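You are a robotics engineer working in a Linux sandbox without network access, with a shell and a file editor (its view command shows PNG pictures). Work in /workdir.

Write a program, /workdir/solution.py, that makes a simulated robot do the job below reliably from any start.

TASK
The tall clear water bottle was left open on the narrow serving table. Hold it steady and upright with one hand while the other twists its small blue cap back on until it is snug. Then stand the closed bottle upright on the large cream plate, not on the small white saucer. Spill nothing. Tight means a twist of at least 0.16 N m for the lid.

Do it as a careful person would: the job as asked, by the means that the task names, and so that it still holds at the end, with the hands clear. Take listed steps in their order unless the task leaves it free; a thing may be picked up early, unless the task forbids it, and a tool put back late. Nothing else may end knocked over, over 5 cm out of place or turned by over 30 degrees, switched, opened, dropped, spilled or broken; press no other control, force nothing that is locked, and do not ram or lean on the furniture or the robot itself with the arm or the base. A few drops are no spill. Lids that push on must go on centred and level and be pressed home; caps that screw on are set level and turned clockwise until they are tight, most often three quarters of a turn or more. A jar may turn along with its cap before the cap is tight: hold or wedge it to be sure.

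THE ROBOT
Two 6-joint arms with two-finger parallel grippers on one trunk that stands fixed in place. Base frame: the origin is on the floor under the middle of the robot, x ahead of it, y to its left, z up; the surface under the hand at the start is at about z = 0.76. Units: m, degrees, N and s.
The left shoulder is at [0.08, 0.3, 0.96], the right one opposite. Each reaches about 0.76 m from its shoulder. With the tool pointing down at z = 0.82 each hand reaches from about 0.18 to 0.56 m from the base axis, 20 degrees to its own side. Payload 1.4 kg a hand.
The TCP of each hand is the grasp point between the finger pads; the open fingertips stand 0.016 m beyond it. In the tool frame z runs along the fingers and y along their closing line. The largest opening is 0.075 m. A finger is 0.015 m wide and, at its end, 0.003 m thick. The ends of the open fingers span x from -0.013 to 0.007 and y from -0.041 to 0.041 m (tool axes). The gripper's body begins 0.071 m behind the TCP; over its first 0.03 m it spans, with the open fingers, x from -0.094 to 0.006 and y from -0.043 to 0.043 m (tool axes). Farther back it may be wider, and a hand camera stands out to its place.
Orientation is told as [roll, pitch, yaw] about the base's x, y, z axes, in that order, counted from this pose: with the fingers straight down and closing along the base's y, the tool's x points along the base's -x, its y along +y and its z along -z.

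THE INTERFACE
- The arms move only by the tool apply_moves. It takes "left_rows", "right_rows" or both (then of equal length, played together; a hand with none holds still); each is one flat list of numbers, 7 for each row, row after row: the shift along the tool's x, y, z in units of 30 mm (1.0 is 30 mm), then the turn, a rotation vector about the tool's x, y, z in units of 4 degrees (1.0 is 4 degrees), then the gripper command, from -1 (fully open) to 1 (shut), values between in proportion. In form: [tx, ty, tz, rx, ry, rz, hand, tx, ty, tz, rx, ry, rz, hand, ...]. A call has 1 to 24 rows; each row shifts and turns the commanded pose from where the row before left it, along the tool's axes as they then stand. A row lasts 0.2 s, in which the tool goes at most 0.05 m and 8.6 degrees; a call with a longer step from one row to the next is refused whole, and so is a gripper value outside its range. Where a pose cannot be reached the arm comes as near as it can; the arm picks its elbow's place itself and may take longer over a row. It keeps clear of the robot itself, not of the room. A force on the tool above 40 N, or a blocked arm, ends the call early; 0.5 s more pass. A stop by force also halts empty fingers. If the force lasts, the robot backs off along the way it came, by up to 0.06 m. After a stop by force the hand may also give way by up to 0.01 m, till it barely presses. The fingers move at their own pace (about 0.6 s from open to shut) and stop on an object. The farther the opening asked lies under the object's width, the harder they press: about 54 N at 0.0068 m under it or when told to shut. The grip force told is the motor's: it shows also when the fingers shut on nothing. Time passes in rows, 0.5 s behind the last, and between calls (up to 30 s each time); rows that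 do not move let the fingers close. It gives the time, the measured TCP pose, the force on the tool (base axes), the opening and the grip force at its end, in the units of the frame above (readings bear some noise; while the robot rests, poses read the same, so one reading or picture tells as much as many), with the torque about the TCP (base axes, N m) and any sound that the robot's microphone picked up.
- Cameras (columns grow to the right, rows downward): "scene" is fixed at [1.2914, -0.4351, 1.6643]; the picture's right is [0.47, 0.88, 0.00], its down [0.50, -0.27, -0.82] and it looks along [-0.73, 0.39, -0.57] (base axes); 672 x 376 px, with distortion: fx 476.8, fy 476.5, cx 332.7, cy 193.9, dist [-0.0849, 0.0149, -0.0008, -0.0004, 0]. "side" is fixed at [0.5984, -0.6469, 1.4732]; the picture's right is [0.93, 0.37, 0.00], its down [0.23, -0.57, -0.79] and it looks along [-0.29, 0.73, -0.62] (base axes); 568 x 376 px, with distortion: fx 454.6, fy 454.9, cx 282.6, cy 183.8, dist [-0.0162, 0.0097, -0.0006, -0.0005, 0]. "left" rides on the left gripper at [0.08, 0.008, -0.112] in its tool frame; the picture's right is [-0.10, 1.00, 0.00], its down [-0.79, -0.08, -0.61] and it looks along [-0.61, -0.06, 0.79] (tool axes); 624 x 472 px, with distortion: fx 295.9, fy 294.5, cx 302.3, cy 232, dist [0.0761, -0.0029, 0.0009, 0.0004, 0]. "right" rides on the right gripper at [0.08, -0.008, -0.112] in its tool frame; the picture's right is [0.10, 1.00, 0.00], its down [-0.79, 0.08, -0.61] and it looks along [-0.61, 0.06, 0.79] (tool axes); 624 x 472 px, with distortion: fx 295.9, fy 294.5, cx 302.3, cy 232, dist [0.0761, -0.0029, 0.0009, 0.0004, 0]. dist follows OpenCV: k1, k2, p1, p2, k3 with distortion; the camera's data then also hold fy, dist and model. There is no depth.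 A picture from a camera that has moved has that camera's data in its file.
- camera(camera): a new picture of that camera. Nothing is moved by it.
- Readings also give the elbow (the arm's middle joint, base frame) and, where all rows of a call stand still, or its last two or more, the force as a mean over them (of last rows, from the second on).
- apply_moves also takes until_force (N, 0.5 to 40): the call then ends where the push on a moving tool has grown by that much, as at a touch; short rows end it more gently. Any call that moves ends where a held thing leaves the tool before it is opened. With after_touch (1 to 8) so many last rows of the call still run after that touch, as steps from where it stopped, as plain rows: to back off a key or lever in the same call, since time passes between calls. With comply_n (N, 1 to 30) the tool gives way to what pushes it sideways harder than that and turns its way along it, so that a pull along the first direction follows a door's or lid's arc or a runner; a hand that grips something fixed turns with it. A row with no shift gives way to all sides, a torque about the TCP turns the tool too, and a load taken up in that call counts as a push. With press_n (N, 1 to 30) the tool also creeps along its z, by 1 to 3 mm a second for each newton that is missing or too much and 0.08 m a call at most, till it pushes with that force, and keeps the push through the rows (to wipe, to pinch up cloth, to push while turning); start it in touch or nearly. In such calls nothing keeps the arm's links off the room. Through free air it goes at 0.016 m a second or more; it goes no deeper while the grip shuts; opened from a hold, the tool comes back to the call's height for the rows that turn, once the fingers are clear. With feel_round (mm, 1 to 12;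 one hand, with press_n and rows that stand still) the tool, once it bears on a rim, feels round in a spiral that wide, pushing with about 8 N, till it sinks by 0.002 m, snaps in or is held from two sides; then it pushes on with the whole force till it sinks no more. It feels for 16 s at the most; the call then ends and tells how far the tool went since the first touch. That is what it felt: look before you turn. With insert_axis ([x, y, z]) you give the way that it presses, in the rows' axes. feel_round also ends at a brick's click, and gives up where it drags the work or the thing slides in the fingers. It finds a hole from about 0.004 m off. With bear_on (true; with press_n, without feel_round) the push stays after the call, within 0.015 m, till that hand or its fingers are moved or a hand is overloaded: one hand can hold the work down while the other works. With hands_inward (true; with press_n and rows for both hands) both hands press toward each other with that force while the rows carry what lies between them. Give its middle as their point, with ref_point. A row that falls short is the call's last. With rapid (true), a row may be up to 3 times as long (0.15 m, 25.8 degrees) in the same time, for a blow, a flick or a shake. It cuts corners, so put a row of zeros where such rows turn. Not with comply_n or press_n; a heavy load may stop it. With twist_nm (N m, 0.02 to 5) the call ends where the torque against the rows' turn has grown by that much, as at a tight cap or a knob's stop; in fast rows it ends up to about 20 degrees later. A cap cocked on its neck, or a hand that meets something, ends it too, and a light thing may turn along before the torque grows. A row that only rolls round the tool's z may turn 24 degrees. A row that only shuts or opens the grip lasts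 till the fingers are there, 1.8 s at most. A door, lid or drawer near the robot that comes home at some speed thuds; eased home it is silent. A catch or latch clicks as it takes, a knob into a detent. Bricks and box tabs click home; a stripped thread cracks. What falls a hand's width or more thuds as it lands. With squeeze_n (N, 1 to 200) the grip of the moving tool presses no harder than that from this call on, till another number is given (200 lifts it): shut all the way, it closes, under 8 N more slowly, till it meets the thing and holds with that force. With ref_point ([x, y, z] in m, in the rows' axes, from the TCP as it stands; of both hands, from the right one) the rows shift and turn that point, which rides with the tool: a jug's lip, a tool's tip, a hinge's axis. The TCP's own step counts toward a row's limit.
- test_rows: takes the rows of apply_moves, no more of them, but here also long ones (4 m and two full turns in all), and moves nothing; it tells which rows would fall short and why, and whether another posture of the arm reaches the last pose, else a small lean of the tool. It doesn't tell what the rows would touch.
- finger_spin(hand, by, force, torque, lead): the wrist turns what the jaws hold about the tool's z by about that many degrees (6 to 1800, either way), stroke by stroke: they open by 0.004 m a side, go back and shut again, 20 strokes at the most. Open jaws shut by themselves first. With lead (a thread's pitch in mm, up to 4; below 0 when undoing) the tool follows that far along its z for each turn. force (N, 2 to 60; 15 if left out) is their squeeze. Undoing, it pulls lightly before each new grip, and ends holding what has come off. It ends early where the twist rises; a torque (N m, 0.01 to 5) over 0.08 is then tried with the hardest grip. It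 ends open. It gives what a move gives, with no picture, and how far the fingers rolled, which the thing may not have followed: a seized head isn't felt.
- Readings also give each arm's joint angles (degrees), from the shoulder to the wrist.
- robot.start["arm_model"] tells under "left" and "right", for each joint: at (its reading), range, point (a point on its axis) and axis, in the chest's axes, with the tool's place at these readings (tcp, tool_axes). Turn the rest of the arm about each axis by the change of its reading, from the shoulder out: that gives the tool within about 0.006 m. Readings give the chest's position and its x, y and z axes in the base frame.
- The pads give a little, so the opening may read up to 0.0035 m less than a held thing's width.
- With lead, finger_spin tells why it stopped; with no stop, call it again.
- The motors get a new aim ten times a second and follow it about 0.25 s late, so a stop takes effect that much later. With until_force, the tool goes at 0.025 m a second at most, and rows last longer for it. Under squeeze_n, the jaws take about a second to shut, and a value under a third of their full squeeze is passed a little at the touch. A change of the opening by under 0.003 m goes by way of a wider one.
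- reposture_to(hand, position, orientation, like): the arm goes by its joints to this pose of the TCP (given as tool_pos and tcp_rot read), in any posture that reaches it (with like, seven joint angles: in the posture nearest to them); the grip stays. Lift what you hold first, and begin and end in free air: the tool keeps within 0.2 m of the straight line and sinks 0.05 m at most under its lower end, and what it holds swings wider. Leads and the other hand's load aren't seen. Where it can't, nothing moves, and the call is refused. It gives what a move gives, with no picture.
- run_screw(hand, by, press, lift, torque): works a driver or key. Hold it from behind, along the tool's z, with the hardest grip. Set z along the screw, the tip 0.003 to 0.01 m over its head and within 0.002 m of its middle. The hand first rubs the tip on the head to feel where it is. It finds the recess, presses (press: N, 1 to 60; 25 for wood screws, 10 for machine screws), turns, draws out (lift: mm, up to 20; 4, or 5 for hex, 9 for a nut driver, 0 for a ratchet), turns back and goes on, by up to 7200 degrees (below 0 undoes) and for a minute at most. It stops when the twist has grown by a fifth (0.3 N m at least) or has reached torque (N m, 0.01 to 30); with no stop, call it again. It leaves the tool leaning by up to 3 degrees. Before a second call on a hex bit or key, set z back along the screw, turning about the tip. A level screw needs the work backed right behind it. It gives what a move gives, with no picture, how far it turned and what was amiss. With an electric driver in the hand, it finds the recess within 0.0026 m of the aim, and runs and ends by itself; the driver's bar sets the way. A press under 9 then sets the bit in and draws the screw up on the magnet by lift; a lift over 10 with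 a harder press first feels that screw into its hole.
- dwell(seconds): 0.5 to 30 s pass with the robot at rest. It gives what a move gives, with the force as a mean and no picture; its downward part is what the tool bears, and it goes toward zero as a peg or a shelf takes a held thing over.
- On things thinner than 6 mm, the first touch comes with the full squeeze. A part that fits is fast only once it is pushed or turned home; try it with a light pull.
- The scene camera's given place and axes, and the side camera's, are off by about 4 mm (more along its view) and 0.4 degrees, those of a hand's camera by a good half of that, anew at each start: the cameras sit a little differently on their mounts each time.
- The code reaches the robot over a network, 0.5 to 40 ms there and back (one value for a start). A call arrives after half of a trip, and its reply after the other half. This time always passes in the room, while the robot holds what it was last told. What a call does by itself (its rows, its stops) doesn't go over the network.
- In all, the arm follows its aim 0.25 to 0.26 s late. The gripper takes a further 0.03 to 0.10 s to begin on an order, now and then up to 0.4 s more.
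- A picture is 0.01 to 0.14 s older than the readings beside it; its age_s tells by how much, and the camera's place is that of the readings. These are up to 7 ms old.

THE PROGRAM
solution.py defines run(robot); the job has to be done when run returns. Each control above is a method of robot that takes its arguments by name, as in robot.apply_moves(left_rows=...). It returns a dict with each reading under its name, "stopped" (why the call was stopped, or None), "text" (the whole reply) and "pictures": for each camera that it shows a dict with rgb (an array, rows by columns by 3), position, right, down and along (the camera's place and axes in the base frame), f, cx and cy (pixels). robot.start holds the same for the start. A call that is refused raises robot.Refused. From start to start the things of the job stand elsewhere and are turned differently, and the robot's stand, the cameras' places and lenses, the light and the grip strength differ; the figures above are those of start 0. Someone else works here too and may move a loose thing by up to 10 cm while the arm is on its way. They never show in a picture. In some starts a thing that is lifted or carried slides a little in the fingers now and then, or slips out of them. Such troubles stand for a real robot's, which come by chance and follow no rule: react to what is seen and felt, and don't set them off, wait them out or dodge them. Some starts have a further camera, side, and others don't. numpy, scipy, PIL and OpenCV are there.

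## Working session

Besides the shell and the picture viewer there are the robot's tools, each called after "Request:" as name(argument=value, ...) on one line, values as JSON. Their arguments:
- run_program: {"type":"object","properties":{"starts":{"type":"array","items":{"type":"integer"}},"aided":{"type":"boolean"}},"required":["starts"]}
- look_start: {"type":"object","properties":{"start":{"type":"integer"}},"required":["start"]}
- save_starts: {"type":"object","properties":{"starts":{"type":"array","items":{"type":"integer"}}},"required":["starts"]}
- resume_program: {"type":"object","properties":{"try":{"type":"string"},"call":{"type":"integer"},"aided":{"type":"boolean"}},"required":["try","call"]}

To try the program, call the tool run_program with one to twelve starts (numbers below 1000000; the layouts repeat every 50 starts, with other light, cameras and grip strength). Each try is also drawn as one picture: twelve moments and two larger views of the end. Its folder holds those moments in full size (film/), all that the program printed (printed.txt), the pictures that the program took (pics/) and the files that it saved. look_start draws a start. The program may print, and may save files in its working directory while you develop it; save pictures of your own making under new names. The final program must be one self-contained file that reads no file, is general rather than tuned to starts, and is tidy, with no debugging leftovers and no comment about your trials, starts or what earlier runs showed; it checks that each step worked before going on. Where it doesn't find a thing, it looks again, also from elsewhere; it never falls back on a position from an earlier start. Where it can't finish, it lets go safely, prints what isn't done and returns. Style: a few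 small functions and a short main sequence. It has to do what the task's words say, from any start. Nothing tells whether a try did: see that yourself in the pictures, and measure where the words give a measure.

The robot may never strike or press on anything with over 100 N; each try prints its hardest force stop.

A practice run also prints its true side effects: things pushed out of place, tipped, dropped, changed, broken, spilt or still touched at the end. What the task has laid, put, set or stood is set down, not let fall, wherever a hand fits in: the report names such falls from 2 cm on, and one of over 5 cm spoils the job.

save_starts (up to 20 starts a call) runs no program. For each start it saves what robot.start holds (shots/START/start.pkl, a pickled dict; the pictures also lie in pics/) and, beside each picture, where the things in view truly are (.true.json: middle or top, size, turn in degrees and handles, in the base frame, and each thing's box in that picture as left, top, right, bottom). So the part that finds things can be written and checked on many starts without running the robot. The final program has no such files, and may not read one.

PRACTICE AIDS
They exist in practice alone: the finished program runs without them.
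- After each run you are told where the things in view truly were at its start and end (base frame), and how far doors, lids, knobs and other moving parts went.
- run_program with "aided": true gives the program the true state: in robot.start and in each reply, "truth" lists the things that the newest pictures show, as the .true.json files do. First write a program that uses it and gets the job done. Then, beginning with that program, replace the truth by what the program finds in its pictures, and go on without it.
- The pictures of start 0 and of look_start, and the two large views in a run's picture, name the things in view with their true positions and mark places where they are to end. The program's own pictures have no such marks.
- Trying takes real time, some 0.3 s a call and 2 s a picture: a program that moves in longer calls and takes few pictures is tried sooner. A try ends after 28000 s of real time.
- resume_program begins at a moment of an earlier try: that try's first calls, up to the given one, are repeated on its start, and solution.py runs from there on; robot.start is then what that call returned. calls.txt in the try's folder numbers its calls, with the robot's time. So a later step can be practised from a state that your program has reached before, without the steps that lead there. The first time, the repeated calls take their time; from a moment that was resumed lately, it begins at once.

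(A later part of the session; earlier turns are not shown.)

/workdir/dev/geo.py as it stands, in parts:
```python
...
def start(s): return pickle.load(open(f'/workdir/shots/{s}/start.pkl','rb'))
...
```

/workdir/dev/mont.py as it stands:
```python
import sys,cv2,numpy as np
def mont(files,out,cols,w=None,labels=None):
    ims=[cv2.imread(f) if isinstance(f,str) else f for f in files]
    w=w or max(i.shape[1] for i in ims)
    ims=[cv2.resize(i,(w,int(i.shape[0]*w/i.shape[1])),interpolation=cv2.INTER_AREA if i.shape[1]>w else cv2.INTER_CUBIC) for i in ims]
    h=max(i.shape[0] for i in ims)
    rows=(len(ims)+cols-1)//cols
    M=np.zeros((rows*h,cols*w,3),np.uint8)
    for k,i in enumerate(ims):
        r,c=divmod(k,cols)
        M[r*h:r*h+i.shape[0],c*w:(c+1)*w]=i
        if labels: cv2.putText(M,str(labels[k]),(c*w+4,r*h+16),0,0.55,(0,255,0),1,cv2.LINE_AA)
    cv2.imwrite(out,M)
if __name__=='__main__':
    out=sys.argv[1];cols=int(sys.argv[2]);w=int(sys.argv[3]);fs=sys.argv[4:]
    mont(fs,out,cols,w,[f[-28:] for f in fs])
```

View /workdir/dev/o.png

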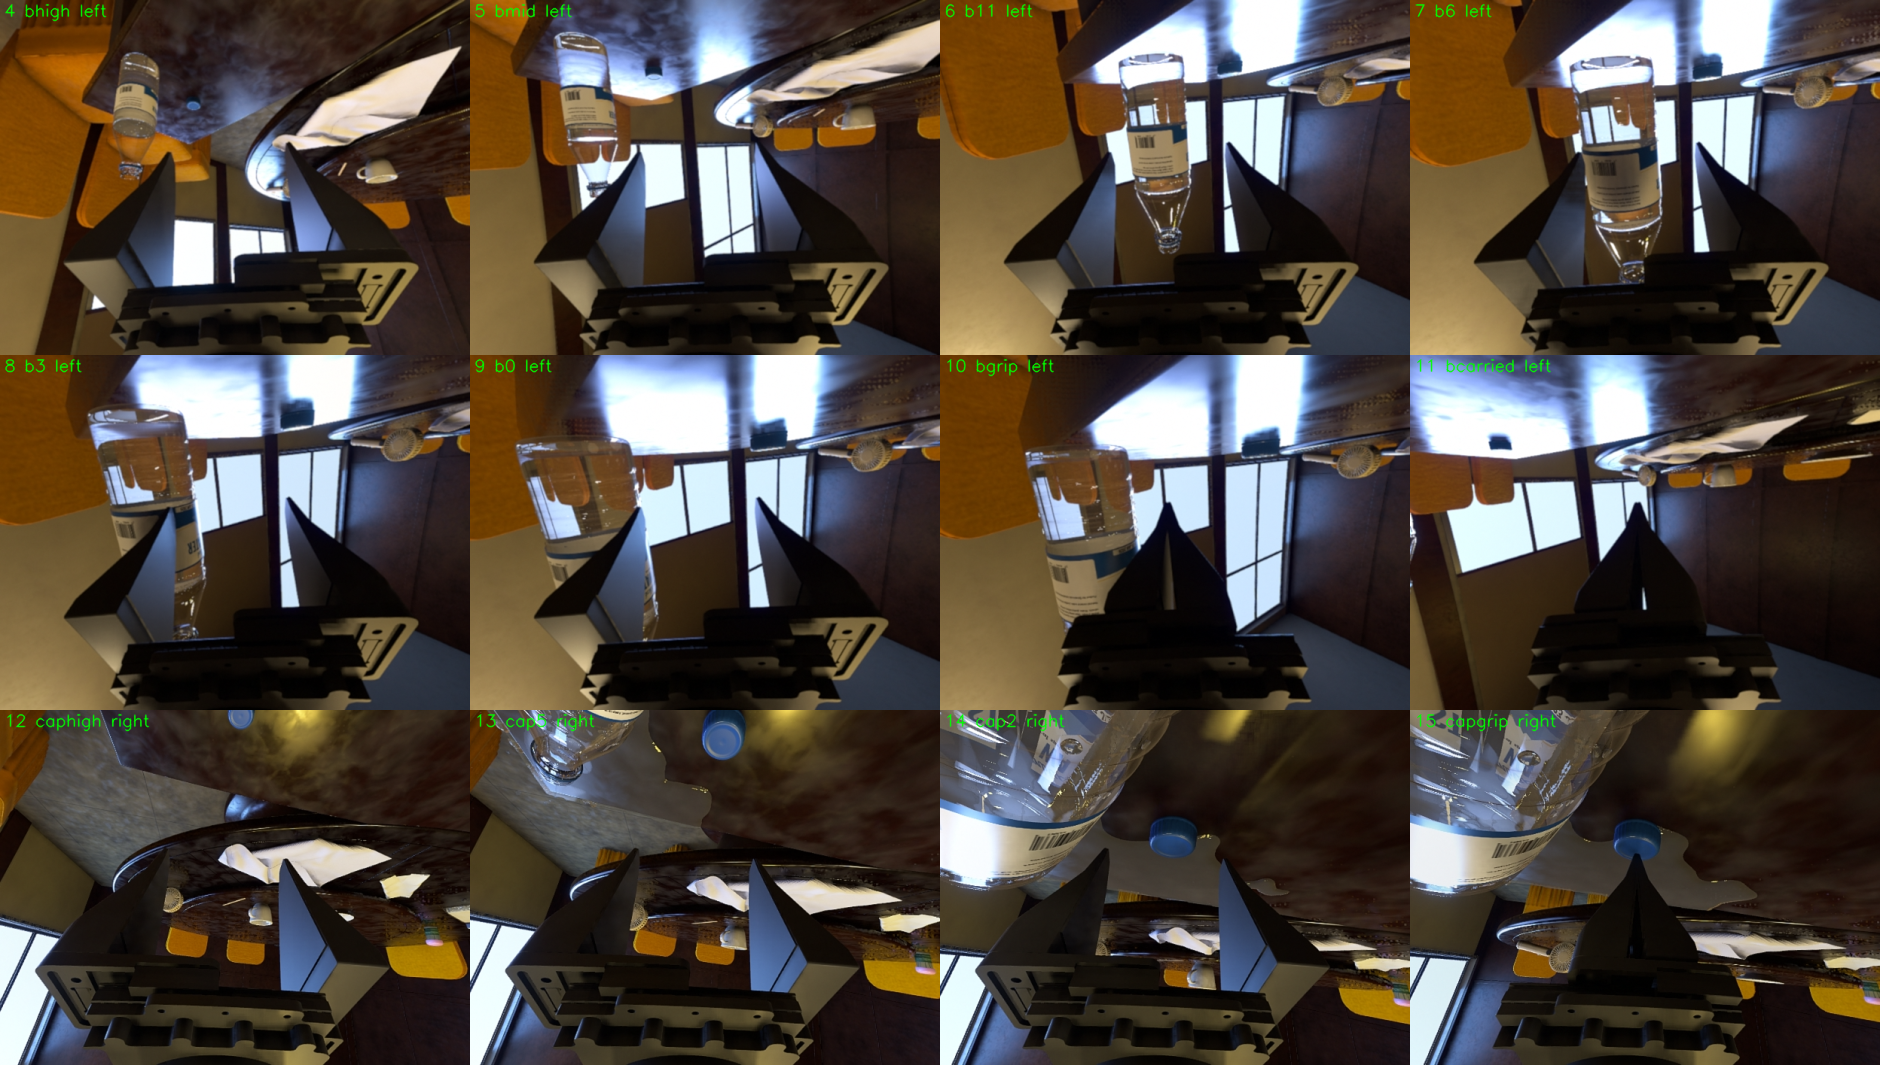

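```bash
cd /workdir; python3 - <<'E'
import sys; sys.path.insert(0,'dev')
from geo import *; from kin import *
np.set_printoptions(precision=2,suppress=True,linewidth=150)
L=pickle.load(open('runs/008_start2/log.pkl','rb'))
print([l for l in L[4][2]['reply']['text'].split('\n') if not l.startswith(('left_','right_','chest'))], L[4][2]['pos'])
for run,s,tag,h,lag,rl in [('008_start24',24,'bcarried','left',[-10.8,18.2,-36.3],[5.9,3.8,.3]),('008_start28',28,'neckcarried','right',[-8.8,-4.9,-25],[-1.9,4.9,-.1]),('008_start28',28,'necklift','right',[-12,5.4,-19.7],[1.8,4,.2]),('008_start13',13,'necklift','right',[-5,-10.1,-18.2],[-3.8,1.9,.1])]:
    st=start(s);k=Kin(st['arm_model'][h],np.array(st['chest position']))
    r=[x[2] for x in pickle.load(open(f'runs/{run}/log.pkl','rb')) if x[0]==tag][-1]
    q,e=k.ik(r['pos'],r['rot'],n=200);qa,e2=k.ik(r['pos']-np.array(lag)/1e3,rv(-np.array(rl))@r['rot'],q,n=200)
    p,R,P,A=k.fk(q,True)
    tau=np.cross(A,p-P)[:,2]
    print(q,np.array(r['reply'][h+'_joint angles']),'\n  dq',qa-q,'lever',tau,'deg/m',(qa-q)/tau)
E
```

```text
['time: 13.0', "left hand out of reach, approached as far as the arm can: row 1 (row 1: the arm can't take that pose from this posture; short by 0.021 m and 2.0 degrees)", "left joints allow a turn about the tool's z of: [20.0, -20.0]"] [ 0.47 -0.05  1.05]
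[ 55.91  38.35 115.33 -39.79  90.75  -0.16] [ 55.9  38.3   0.  115.3 -39.7  90.7  -0.2] 
  dq [ 0.03 -0.91 -1.86 -4.25 -0.31  0.05] lever [-0.   -0.53 -0.36 -0.2   0.   -0.  ] deg/m [   -inf    1.72    5.1    21.06 -324.96 -158.41]
[20.77 22.07 82.23 45.89 89.98 -0.02] [20.7 22.1  0.  82.2 45.9 90.  -0.1] 
  dq [ 0.18 -2.46 -0.4  -2.39  0.02  0.08] lever [ 0.   -0.43 -0.33 -0.08  0.   -0.  ] deg/m [     inf     5.67     1.21    29.46   407.51 -6550.09]
[-22.66  35.86  60.31  53.83  90.02   0.04] [-22.7  35.8   0.   60.4  53.7  90.    0. ] 
  dq [ 0.02 -0.66 -1.86 -1.86  0.22  0.12] lever [-0.   -0.49 -0.33 -0.08  0.   -0.  ] deg/m [    -inf     1.36     5.61    22.67  2465.41 -9526.46]
[63.42 33.12 64.18 52.1  89.91 -0.15] [63.4 33.2  0.  64.1 52.2 89.9 -0.1] 
  dq [ 0.02 -1.11 -0.85 -2.28  0.06  0.1 ] lever [ 0.   -0.48 -0.34 -0.08 -0.    0.  ] deg/m [     inf     2.32     2.55    26.93  -465.32 11905.55]<stdin>:12: RuntimeWarning: divide by zero encountered in divide
```

```bash
cd /workdir; cat > dev/grid.py <<'E'
import sys,pickle,glob; sys.path.insert(0,'/workdir/dev')
from mont import mont
# grid.py 'runglob' cols crop w tag[:cam] ...
runs=sorted(glob.glob(sys.argv[1]),key=lambda r:(r.split('_start')[0],int(r.split('_start')[1]))); cols=int(sys.argv[2]); x0,y0,x1,y1=map(int,sys.argv[3].split(',')); w=int(sys.argv[4]); sel=sys.argv[5:]
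ims=[];lab=[]
for s in sel:
  for run in runs:
    try: L=pickle.load(open(f'{run}/log.pkl','rb'))
    except: continue
    for i,(t,c,r) in enumerate(L):
        if s in(t,f'{t}:{c}'): ims.append(r['pictures'][c]['rgb'][y0:y1,x0:x1,::-1].copy());lab.append(f"{run.split('start')[1]} {i} {t} {c[0]}")
mont(ims,'/workdir/dev/o.png',cols,w,lab)
E
python3 dev/grid.py 'runs/008_*' 5 170,0,450,340 340 b11 b6 b0; cp dev/o.png dev/o2.png;  python3 dev/grid.py 'runs/008_*' 4 0,0,624,340 470 survey:left survey:right bhigh
```

```text
(no output)
```

View /workdir/dev/o2.png

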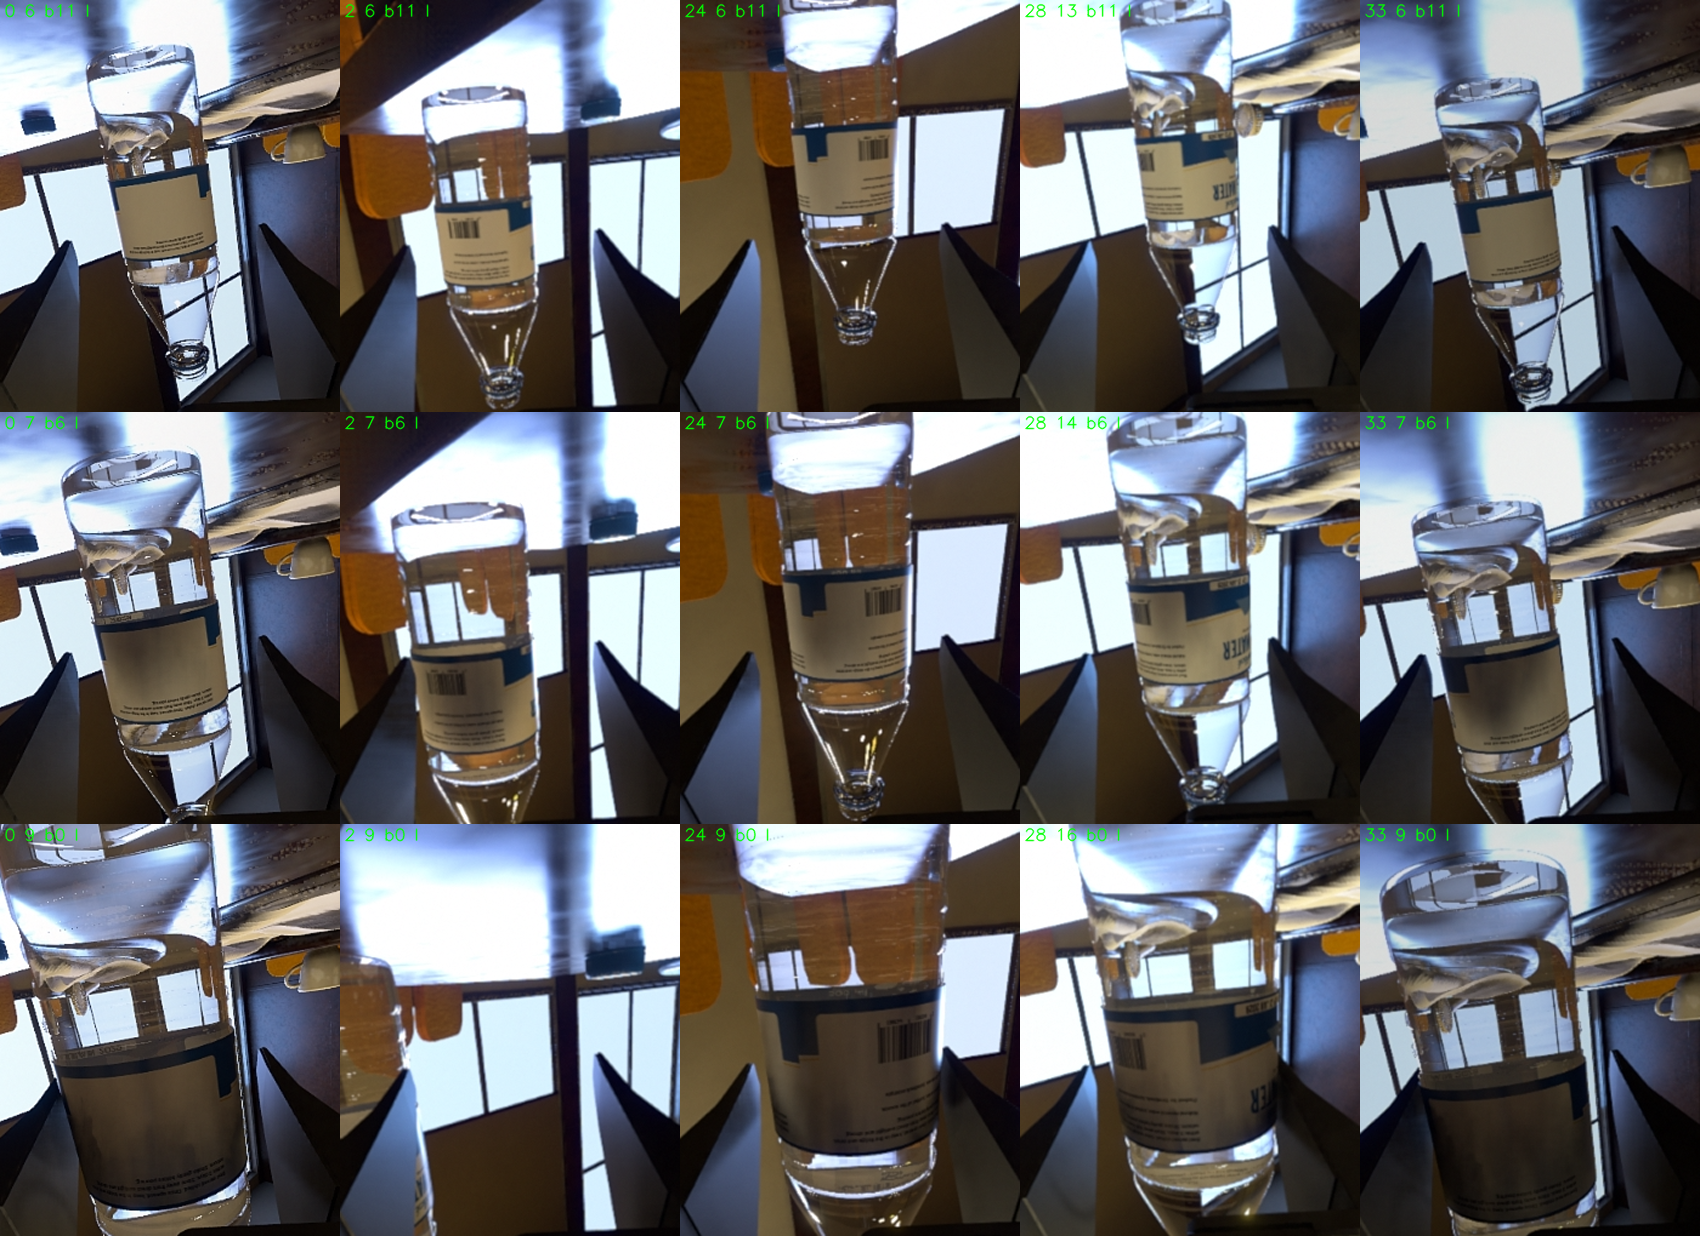

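View /workdir/dev/o.png

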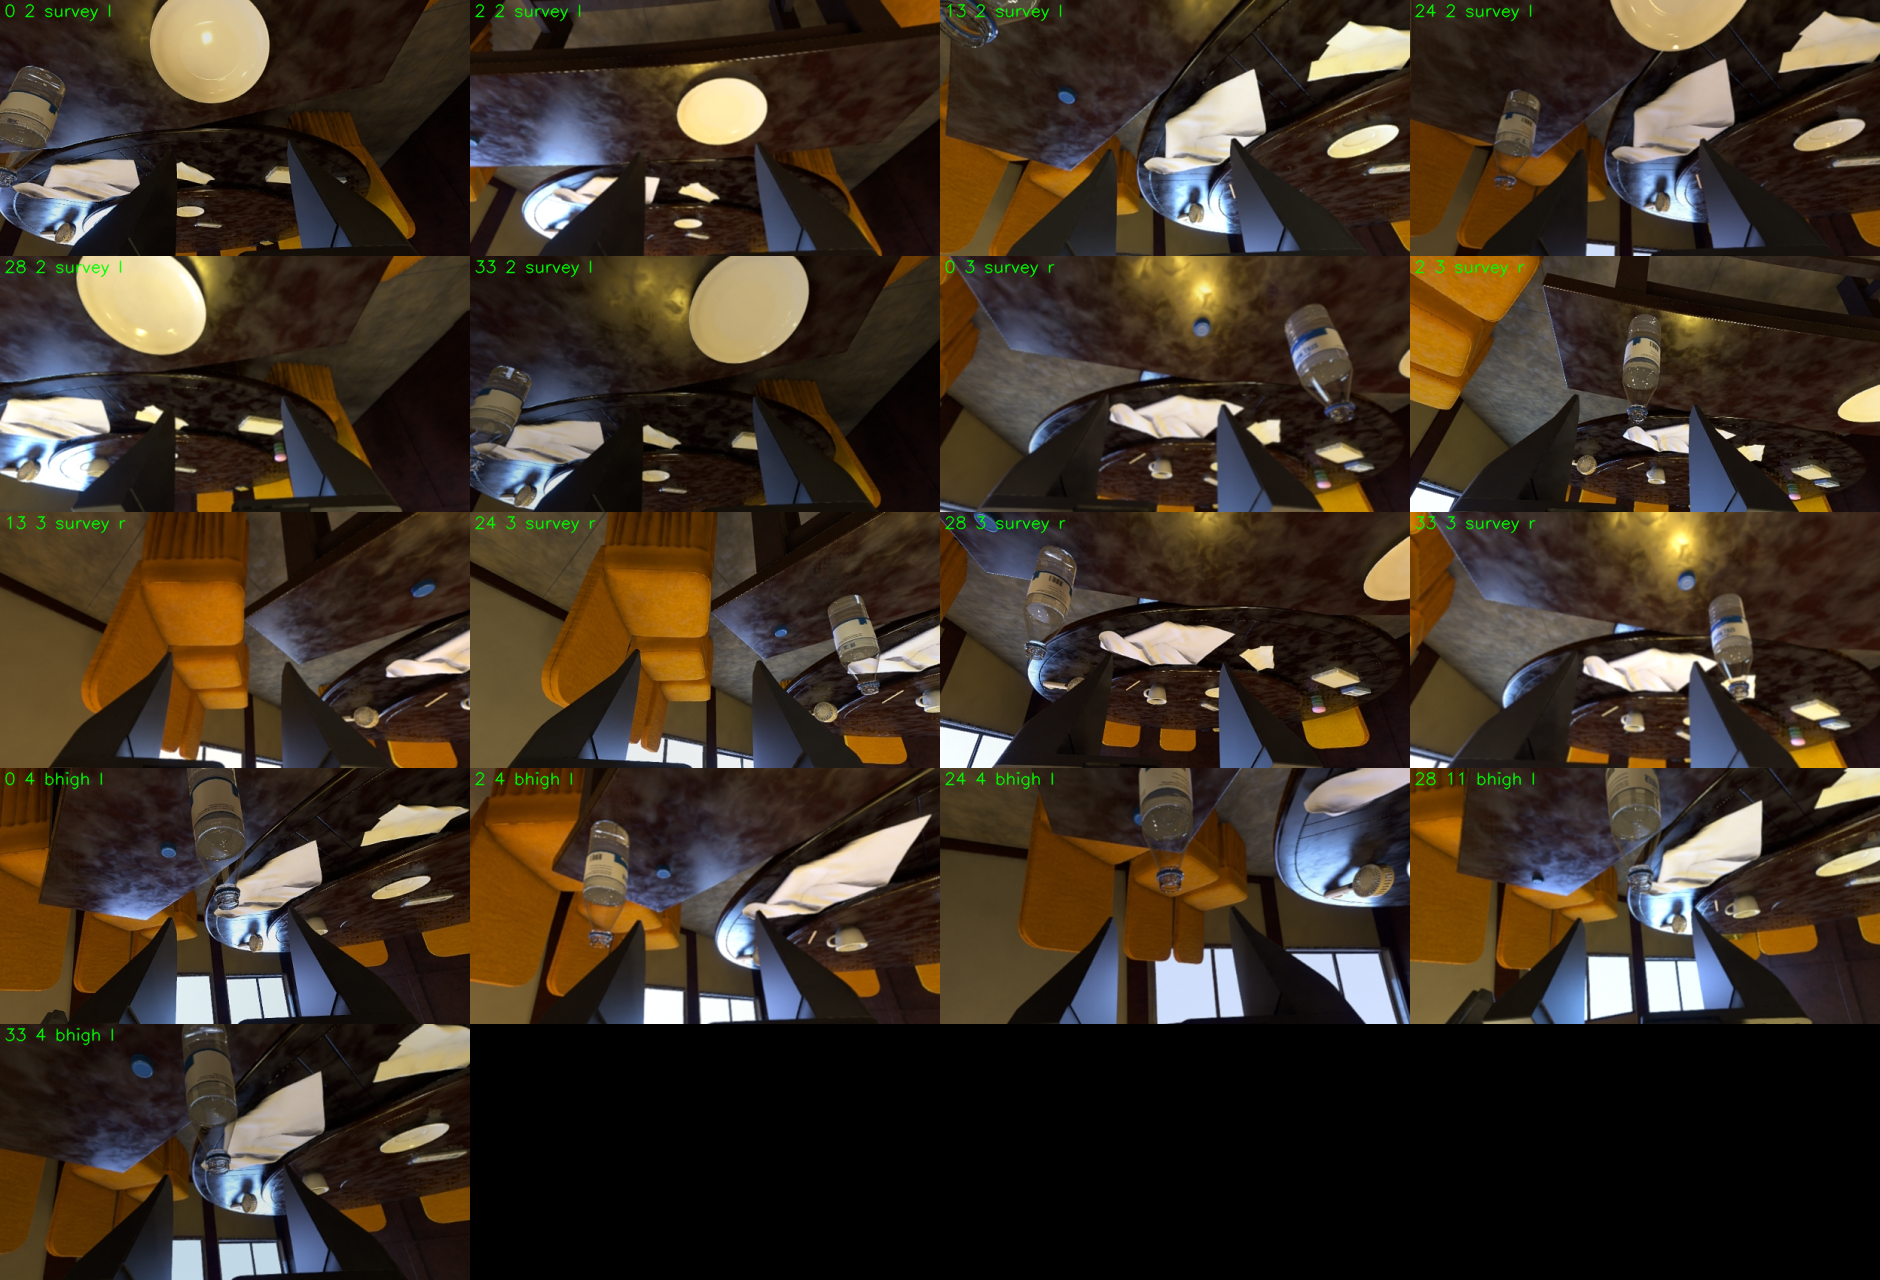

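```bash
cd /workdir; ls; ls dev runs; cat dev/m1.py; cat dev/e4.py
```

```text
dev
pics
runs
shots
solution.py
start0
tab.py
dev:
b.png
base0.py
crop.py
e1.py
e2.py
e3.py
e4.py
geo.py
grid.py
kin.py
m1.py
mont.py
o.png
o2.png
sc0.png
sc1.png
sc2.png
sd0.png
show.py

runs:
004_start5
005_start5
006_start5
007_start5
008_start0
008_start13
008_start2
008_start24
008_start28
008_start33
import numpy as np, cv2, pickle
from scipy.spatial.transform import Rotation

UP = np.array([0.0, 0.0, 1.0])
TOOL_DOWN = np.diag([-1.0, 1.0, -1.0])
TABLE = 0.76

def turn(degrees):
    return Rotation.from_rotvec(np.radians(degrees)).as_matrix()
def angles(matrix):
    return np.degrees(Rotation.from_matrix(matrix).as_rotvec())
def facing(yaw, pitch, spin=0):
    return turn([0, 0, yaw]) @ turn([0, pitch - 90, 0]) @ TOOL_DOWN @ turn([0, 0, spin])
def heading(yaw):
    return np.array([np.cos(np.radians(yaw)), np.sin(np.radians(yaw)), 0.0])
def at_height(p, z):
    return np.array([p[0], p[1], z])
def apart(a, b):
    return float(np.hypot(a[0] - b[0], a[1] - b[1]))

class Arm:
    def __init__(self, robot, name):
        self.robot, self.name, self.grip = robot, name, -1.0
        model, chest = robot.start["arm_model"][name], np.array(robot.start["chest position"])
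        real = [i for i, axis in enumerate(model["axis"]) if any(axis)]
        self.zero, self.limits, points, axes = (np.array(model[k], float)[real] for k in ("at", "range", "point", "axis"))
        self.points, self.axes = points + chest, axes / np.linalg.norm(axes, axis=1, keepdims=True)
        self.tcp0, self.rot0 = model["tcp"] + chest, Rotation.from_matrix(np.transpose(model["tool_axes"])).as_matrix()
        self.base = at_height(self.points[0], 0)
        self.read(robot.start)
        self.aim, self.aim_rot = self.pos, self.rot

    def read(self, reply):
        self.reply = reply
        self.pos = np.array(reply[self.name + "_tool_pos"])
        self.rot = Rotation.from_euler("xyz", reply[self.name + "_tcp_rot"], degrees=True).as_matrix() @ TOOL_DOWN
        self.gap = reply[self.name + "_finger_gap"]

    def bearing(self, p):
        return float(np.degrees(np.arctan2(p[1] - self.base[1], p[0] - self.base[0])))

    def polar(self, radius, yaw, z):
        return self.base + radius * heading(yaw) + z * UP

    def slack(self, pos, rot):
        q = self.zero.copy()
        q[:] = [(self.bearing(pos) - self.bearing(self.tcp0)) * self.axes[0, 2] + self.zero[0], 35, 105, 0, 90, 0]
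        for _ in range(60):
            R, t, points, axes = np.eye(3), np.zeros(3), [], []
            for point, axis, step in zip(self.points, self.axes, turn(self.axes * (q - self.zero)[:, None])):
                points.append(R @ point + t)
                axes.append(R @ axis)
                R, t = R @ step, t + R @ (point - step @ point)
            tcp = R @ self.tcp0 + t
            error = np.r_[pos - tcp, 0.2 * np.radians(angles(rot @ (R @ self.rot0).T))]
            if np.linalg.norm(error) < 3e-4:
                return min((q - self.limits[:, 0]).min(), (self.limits[:, 1] - q).min(), (q[2] - 25) / 2)
            J = np.r_[np.cross(axes, tcp - np.array(points)).T, 0.2 * np.transpose(axes)]
            dq = np.degrees(np.linalg.solve(J.T @ J + 1e-4 * np.eye(6), J.T @ error))
            q = np.clip(q + dq * min(1, 20 / np.abs(dq).max()), *self.limits.T)
        return -1.0

    def play(self, poses, **options):
        for first in range(0, len(poses), 24):
            rows = []
            for pos, rot in poses[first:first + 24]:
                rows += [*(self.aim_rot.T @ (pos - self.aim) / 0.03), *(angles(self.aim_rot.T @ rot) / 4), self.grip]
                self.aim, self.aim_rot = pos, rot
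            self.read(self.robot.apply_moves(**{self.name + "_rows": [float(v) for v in rows]}, **options))
            txt(self.reply)
            if self.reply["stopped"]:
                self.aim, self.aim_rot = self.pos, self.rot
                return False
        return True

    def move(self, pos, rot=None, speed=0.15, **options):
        rot = self.aim_rot if rot is None else rot
        ends = [np.array([apart(p, self.base), self.bearing(p), p[2]]) for p in (self.aim, pos)]
        swing = ends[1][1] - ends[0][1]
        twist = angles(self.aim_rot.T @ turn([0, 0, -swing]) @ rot)
        length = np.linalg.norm((ends[1] - ends[0]) * [1, np.radians(max(ends[0][0], ends[1][0])), 1])
        count = int(1 + 1.5 * max(length / speed / 0.2, (np.linalg.norm(twist) + abs(swing)) / 8))
        t = np.arange(1, count + 1) / count
        return self.play([(self.polar(*(ends[0] + s * (ends[1] - ends[0]))), turn([0, 0, s * swing]) @ self.aim_rot @ turn(s * twist))
                          for s in t * t * (3 - 2 * t)], **options)

    def settle(self, pos, rot, tolerance=0.0012, tries=3):
        for _ in range(tries):
            if np.linalg.norm(pos - self.pos) < tolerance and np.linalg.norm(angles(rot @ self.rot.T)) < 0.7:
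                break
            self.move(self.aim + 0.8 * (pos - self.pos), turn(0.7 * angles(rot @ self.rot.T)) @ self.aim_rot)

    def reach(self, pos, rot, **k):
        self.move(pos, rot, **k); self.settle(pos, rot)

    def fingers(self, grip, **options):
        self.grip = grip
        return self.play([(self.aim, self.aim_rot)], **options)

def fmt(v,n=4): return np.array2string(np.asarray(v,float),precision=n,suppress_small=True,floatmode='fixed',separator=',',max_line_width=200)
def txt(r):
    t=[l for l in r['text'].split('\n') if not l.startswith(('left','right','chest','time'))]
    if t: print('   TEXT:',r['time'],t)
def show(A,tag):
    r=A.reply;n=A.name
    print(tag,n[0],r['time'],fmt(A.pos),'lag',fmt((A.pos-A.aim)*1e3,1),fmt(angles(A.rot@A.aim_rot.T),1),'F',fmt(r[n+'_wrist_force'],1),'Mz',r[n+'_moment'][2],'gap',A.gap,r[n+'_finger_force'])
LOG=[]
T={}
def snap(robot,cam,tag,A=None):
    r=dict(robot.camera(camera=cam))
    if A is not None: r['pos']=A.pos;r['rot']=A.rot;r['gap']=A.gap;r['reply']={k:v for k,v in A.reply.items() if k not in('pictures',)}
    LOG.append((tag,cam,r))
    for t in r.get('truth',[]): T[t['name']]=t
    return r
def tb(): return np.array(T['water bottle']['centre'])
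def tc(): return np.array(T['lid']['centre'])
def tp(): return np.array(T['side plate']['centre'])
def tr(tag):
    print('  *',tag,[(n[:3],T[n]['centre'],T[n]['yaw'],T[n]['tilt']) for n in('water bottle','lid','side plate')])
HOLD_Z=.85;HOLD_PITCH=17
def side_pose(L,p,z,back):
    best=None
    for off in (0,15,-15,30,-30,45,-45,55,-55):
        yaw=L.bearing(p)+off;R=facing(yaw,HOLD_PITCH)
        s=min(L.slack(at_height(p,z)-d*heading(yaw),R) for d in (0,back))
        if s>6: return yaw
def carry(L,p,yaw,lift,R0,yaw0):
    L.move(at_height(L.aim,L.aim[2]+lift),speed=.05)
    L.move(at_height(p,L.aim[2]),turn([0,0,yaw-yaw0])@R0,speed=.1)
def main(robot):
    R=Arm(robot,'right');L=Arm(robot,'left')
    for t in robot.start['truth']:T[t['name']]=t
    tr('start')
    for A in(R,L):
        A.move(at_height(A.pos,1.03),facing(A.bearing(A.pos),65));A.move(A.polar(.26,0,1.08),facing(0,65))
    for c,A in(('scene',None),('side',None),('left',L),('right',R)):
        if c in robot.start['pictures']: snap(robot,c,'survey',A)
    tr('survey')
    b,c,p=tb(),tc(),tp()
    if side_pose(L,b,HOLD_Z,.11) is None:
        yaw=R.bearing(b);O=facing(yaw,55)
        R.reach(at_height(b,1.05)-.06*heading(yaw),O);snap(robot,'right','neckfar',R);tr('neckfar');b=tb()
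        R.reach(at_height(b,1.0)-.03*heading(yaw),O);snap(robot,'right','necknear',R)
        R.reach(at_height(b,.962)-.004*heading(yaw),O,speed=.05);snap(robot,'right','neckin',R)
        R.fingers(1,squeeze_n=35);show(R,'neck');snap(robot,'right','neckgrip',R);tr('neckgrip')
        for s in np.arange(0,1,.05):
            g=b+s*(p-b)
            if apart(g,L.base)<.64 and apart(g,c)>.09:break
        z=R.aim[2]
        R.move(R.aim+.04*UP,speed=.05);show(R,'lift');snap(robot,'right','necklift',R);tr('necklift')
        yaw=R.bearing(g);R.move(at_height(g,R.aim[2])-.004*heading(yaw),facing(yaw,55),speed=.1);show(R,'carried');snap(robot,'right','neckcarried',R);tr('carried')
        R.move(at_height(R.aim,z-.002),speed=.03);show(R,'down');R.fingers(-1);snap(robot,'right','neckfree',R);tr('free')
        R.move(at_height(R.aim,1.04)-.05*heading(yaw));R.move(R.polar(.26,0,1.08),facing(0,65))
        b=tb()
    yaw=side_pose(L,b,HOLD_Z,.11);u=heading(yaw);O=facing(yaw,HOLD_PITCH);print('yaw',yaw,L.bearing(b))
    L.move(at_height(b,1.05)-.11*u,facing(yaw,50));snap(robot,'left','bhigh',L);tr('bhigh');b=tb()
    L.move(at_height(b,.95)-.11*u,facing(yaw,25));snap(robot,'left','bmid',L)
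    L.reach(at_height(b,HOLD_Z+.015)-.11*u,O);snap(robot,'left','b11',L);tr('b11');b=tb()
    L.reach(at_height(b,HOLD_Z)-.06*u,O);snap(robot,'left','b6',L)
    L.reach(at_height(b,HOLD_Z)-.03*u,O,speed=.05);snap(robot,'left','b3',L)
    L.reach(at_height(b,HOLD_Z),O,speed=.05);snap(robot,'left','b0',L);tr('b0')
    L.fingers(1,squeeze_n=40);show(L,'grip');snap(robot,'left','bgrip',L);tr('grip')
    z=L.aim[2];O=L.rot;yaw0=yaw
    c=tc();cy=R.bearing(c)
    def clear(g): return (g-R.base)@heading(cy+90)>.15
    work=R.polar(.345,22,0)
    def put(g):
        y=side_pose(L,g,HOLD_Z,0)
        carry(L,g,y,.035,O,yaw0);show(L,'carried');snap(robot,'left','bcarried',L);tr('carried')
        L.move(at_height(L.aim,z),speed=.03);show(L,'lowered');L.settle(at_height(g,z),turn([0,0,y-yaw0])@O,tolerance=.003,tries=2);show(L,'settled')
    atwork=False
    if clear(work) and apart(work,c)>.15: put(work);atwork=True
    elif not clear(b):
        for s in np.arange(0,1,.05):
            g=b+s*(p-b)
            if clear(g):break
        put(g)
    pitch=next(q for q in(90,75,60,50,45) if R.slack(at_height(c,.776),facing(cy,q))>5 and R.slack(at_height(c,.83),facing(cy,q))>3)
    print('pitch',pitch);C=facing(cy,pitch);G=.008*C[:,2]
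    R.move(at_height(c,1.0)-.05*heading(cy),facing(cy,min(pitch,65)));snap(robot,'right','caphigh',R);tr('caphigh');c=tc()
    R.reach(at_height(c-G,.83),C);snap(robot,'right','cap5',R);c=tc()
    R.reach(at_height(c-G,.795),C);snap(robot,'right','cap2',R)
    for i in range(8):
        R.move(R.aim-.005*UP,speed=.025)
        if R.pos[2]-R.aim[2]>.006:break
    show(R,'table');R.move(R.aim+.004*UP)
    R.fingers(1,squeeze_n=25);show(R,'capgrip');snap(robot,'right','capgrip',R);tr('capgrip')
    R.move(R.aim+.03*UP,speed=.06);snap(robot,'right','caplift',R);tr('caplift');print('cap-tcp',fmt(R.rot.T@(tc()-R.pos)))
    R.move(R.polar(.32,min(cy,-5),.90),facing(min(cy,-5),pitch));
    if not atwork: put(work)
    C=facing(22,pitch);G=.008*C[:,2]
    R.move(R.polar(.32,-5,1.0),facing(-5,pitch))
    snap(robot,'right','wait',R);tr('wait')
    g=at_height(work-G,1.003)
    R.reach(g-.04*heading(22),C);snap(robot,'right','near',R);tr('near');print('cap-tcp',fmt(R.rot.T@(tc()-R.pos)))
    R.reach(g,C);snap(robot,'right','over',R);tr('over')
    for c in('scene','side'):
        if c in robot.start['pictures']: snap(robot,c,'over')
def run(robot):
    try: main(robot)
    finally: pickle.dump(LOG,open('log.pkl','wb'))
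```

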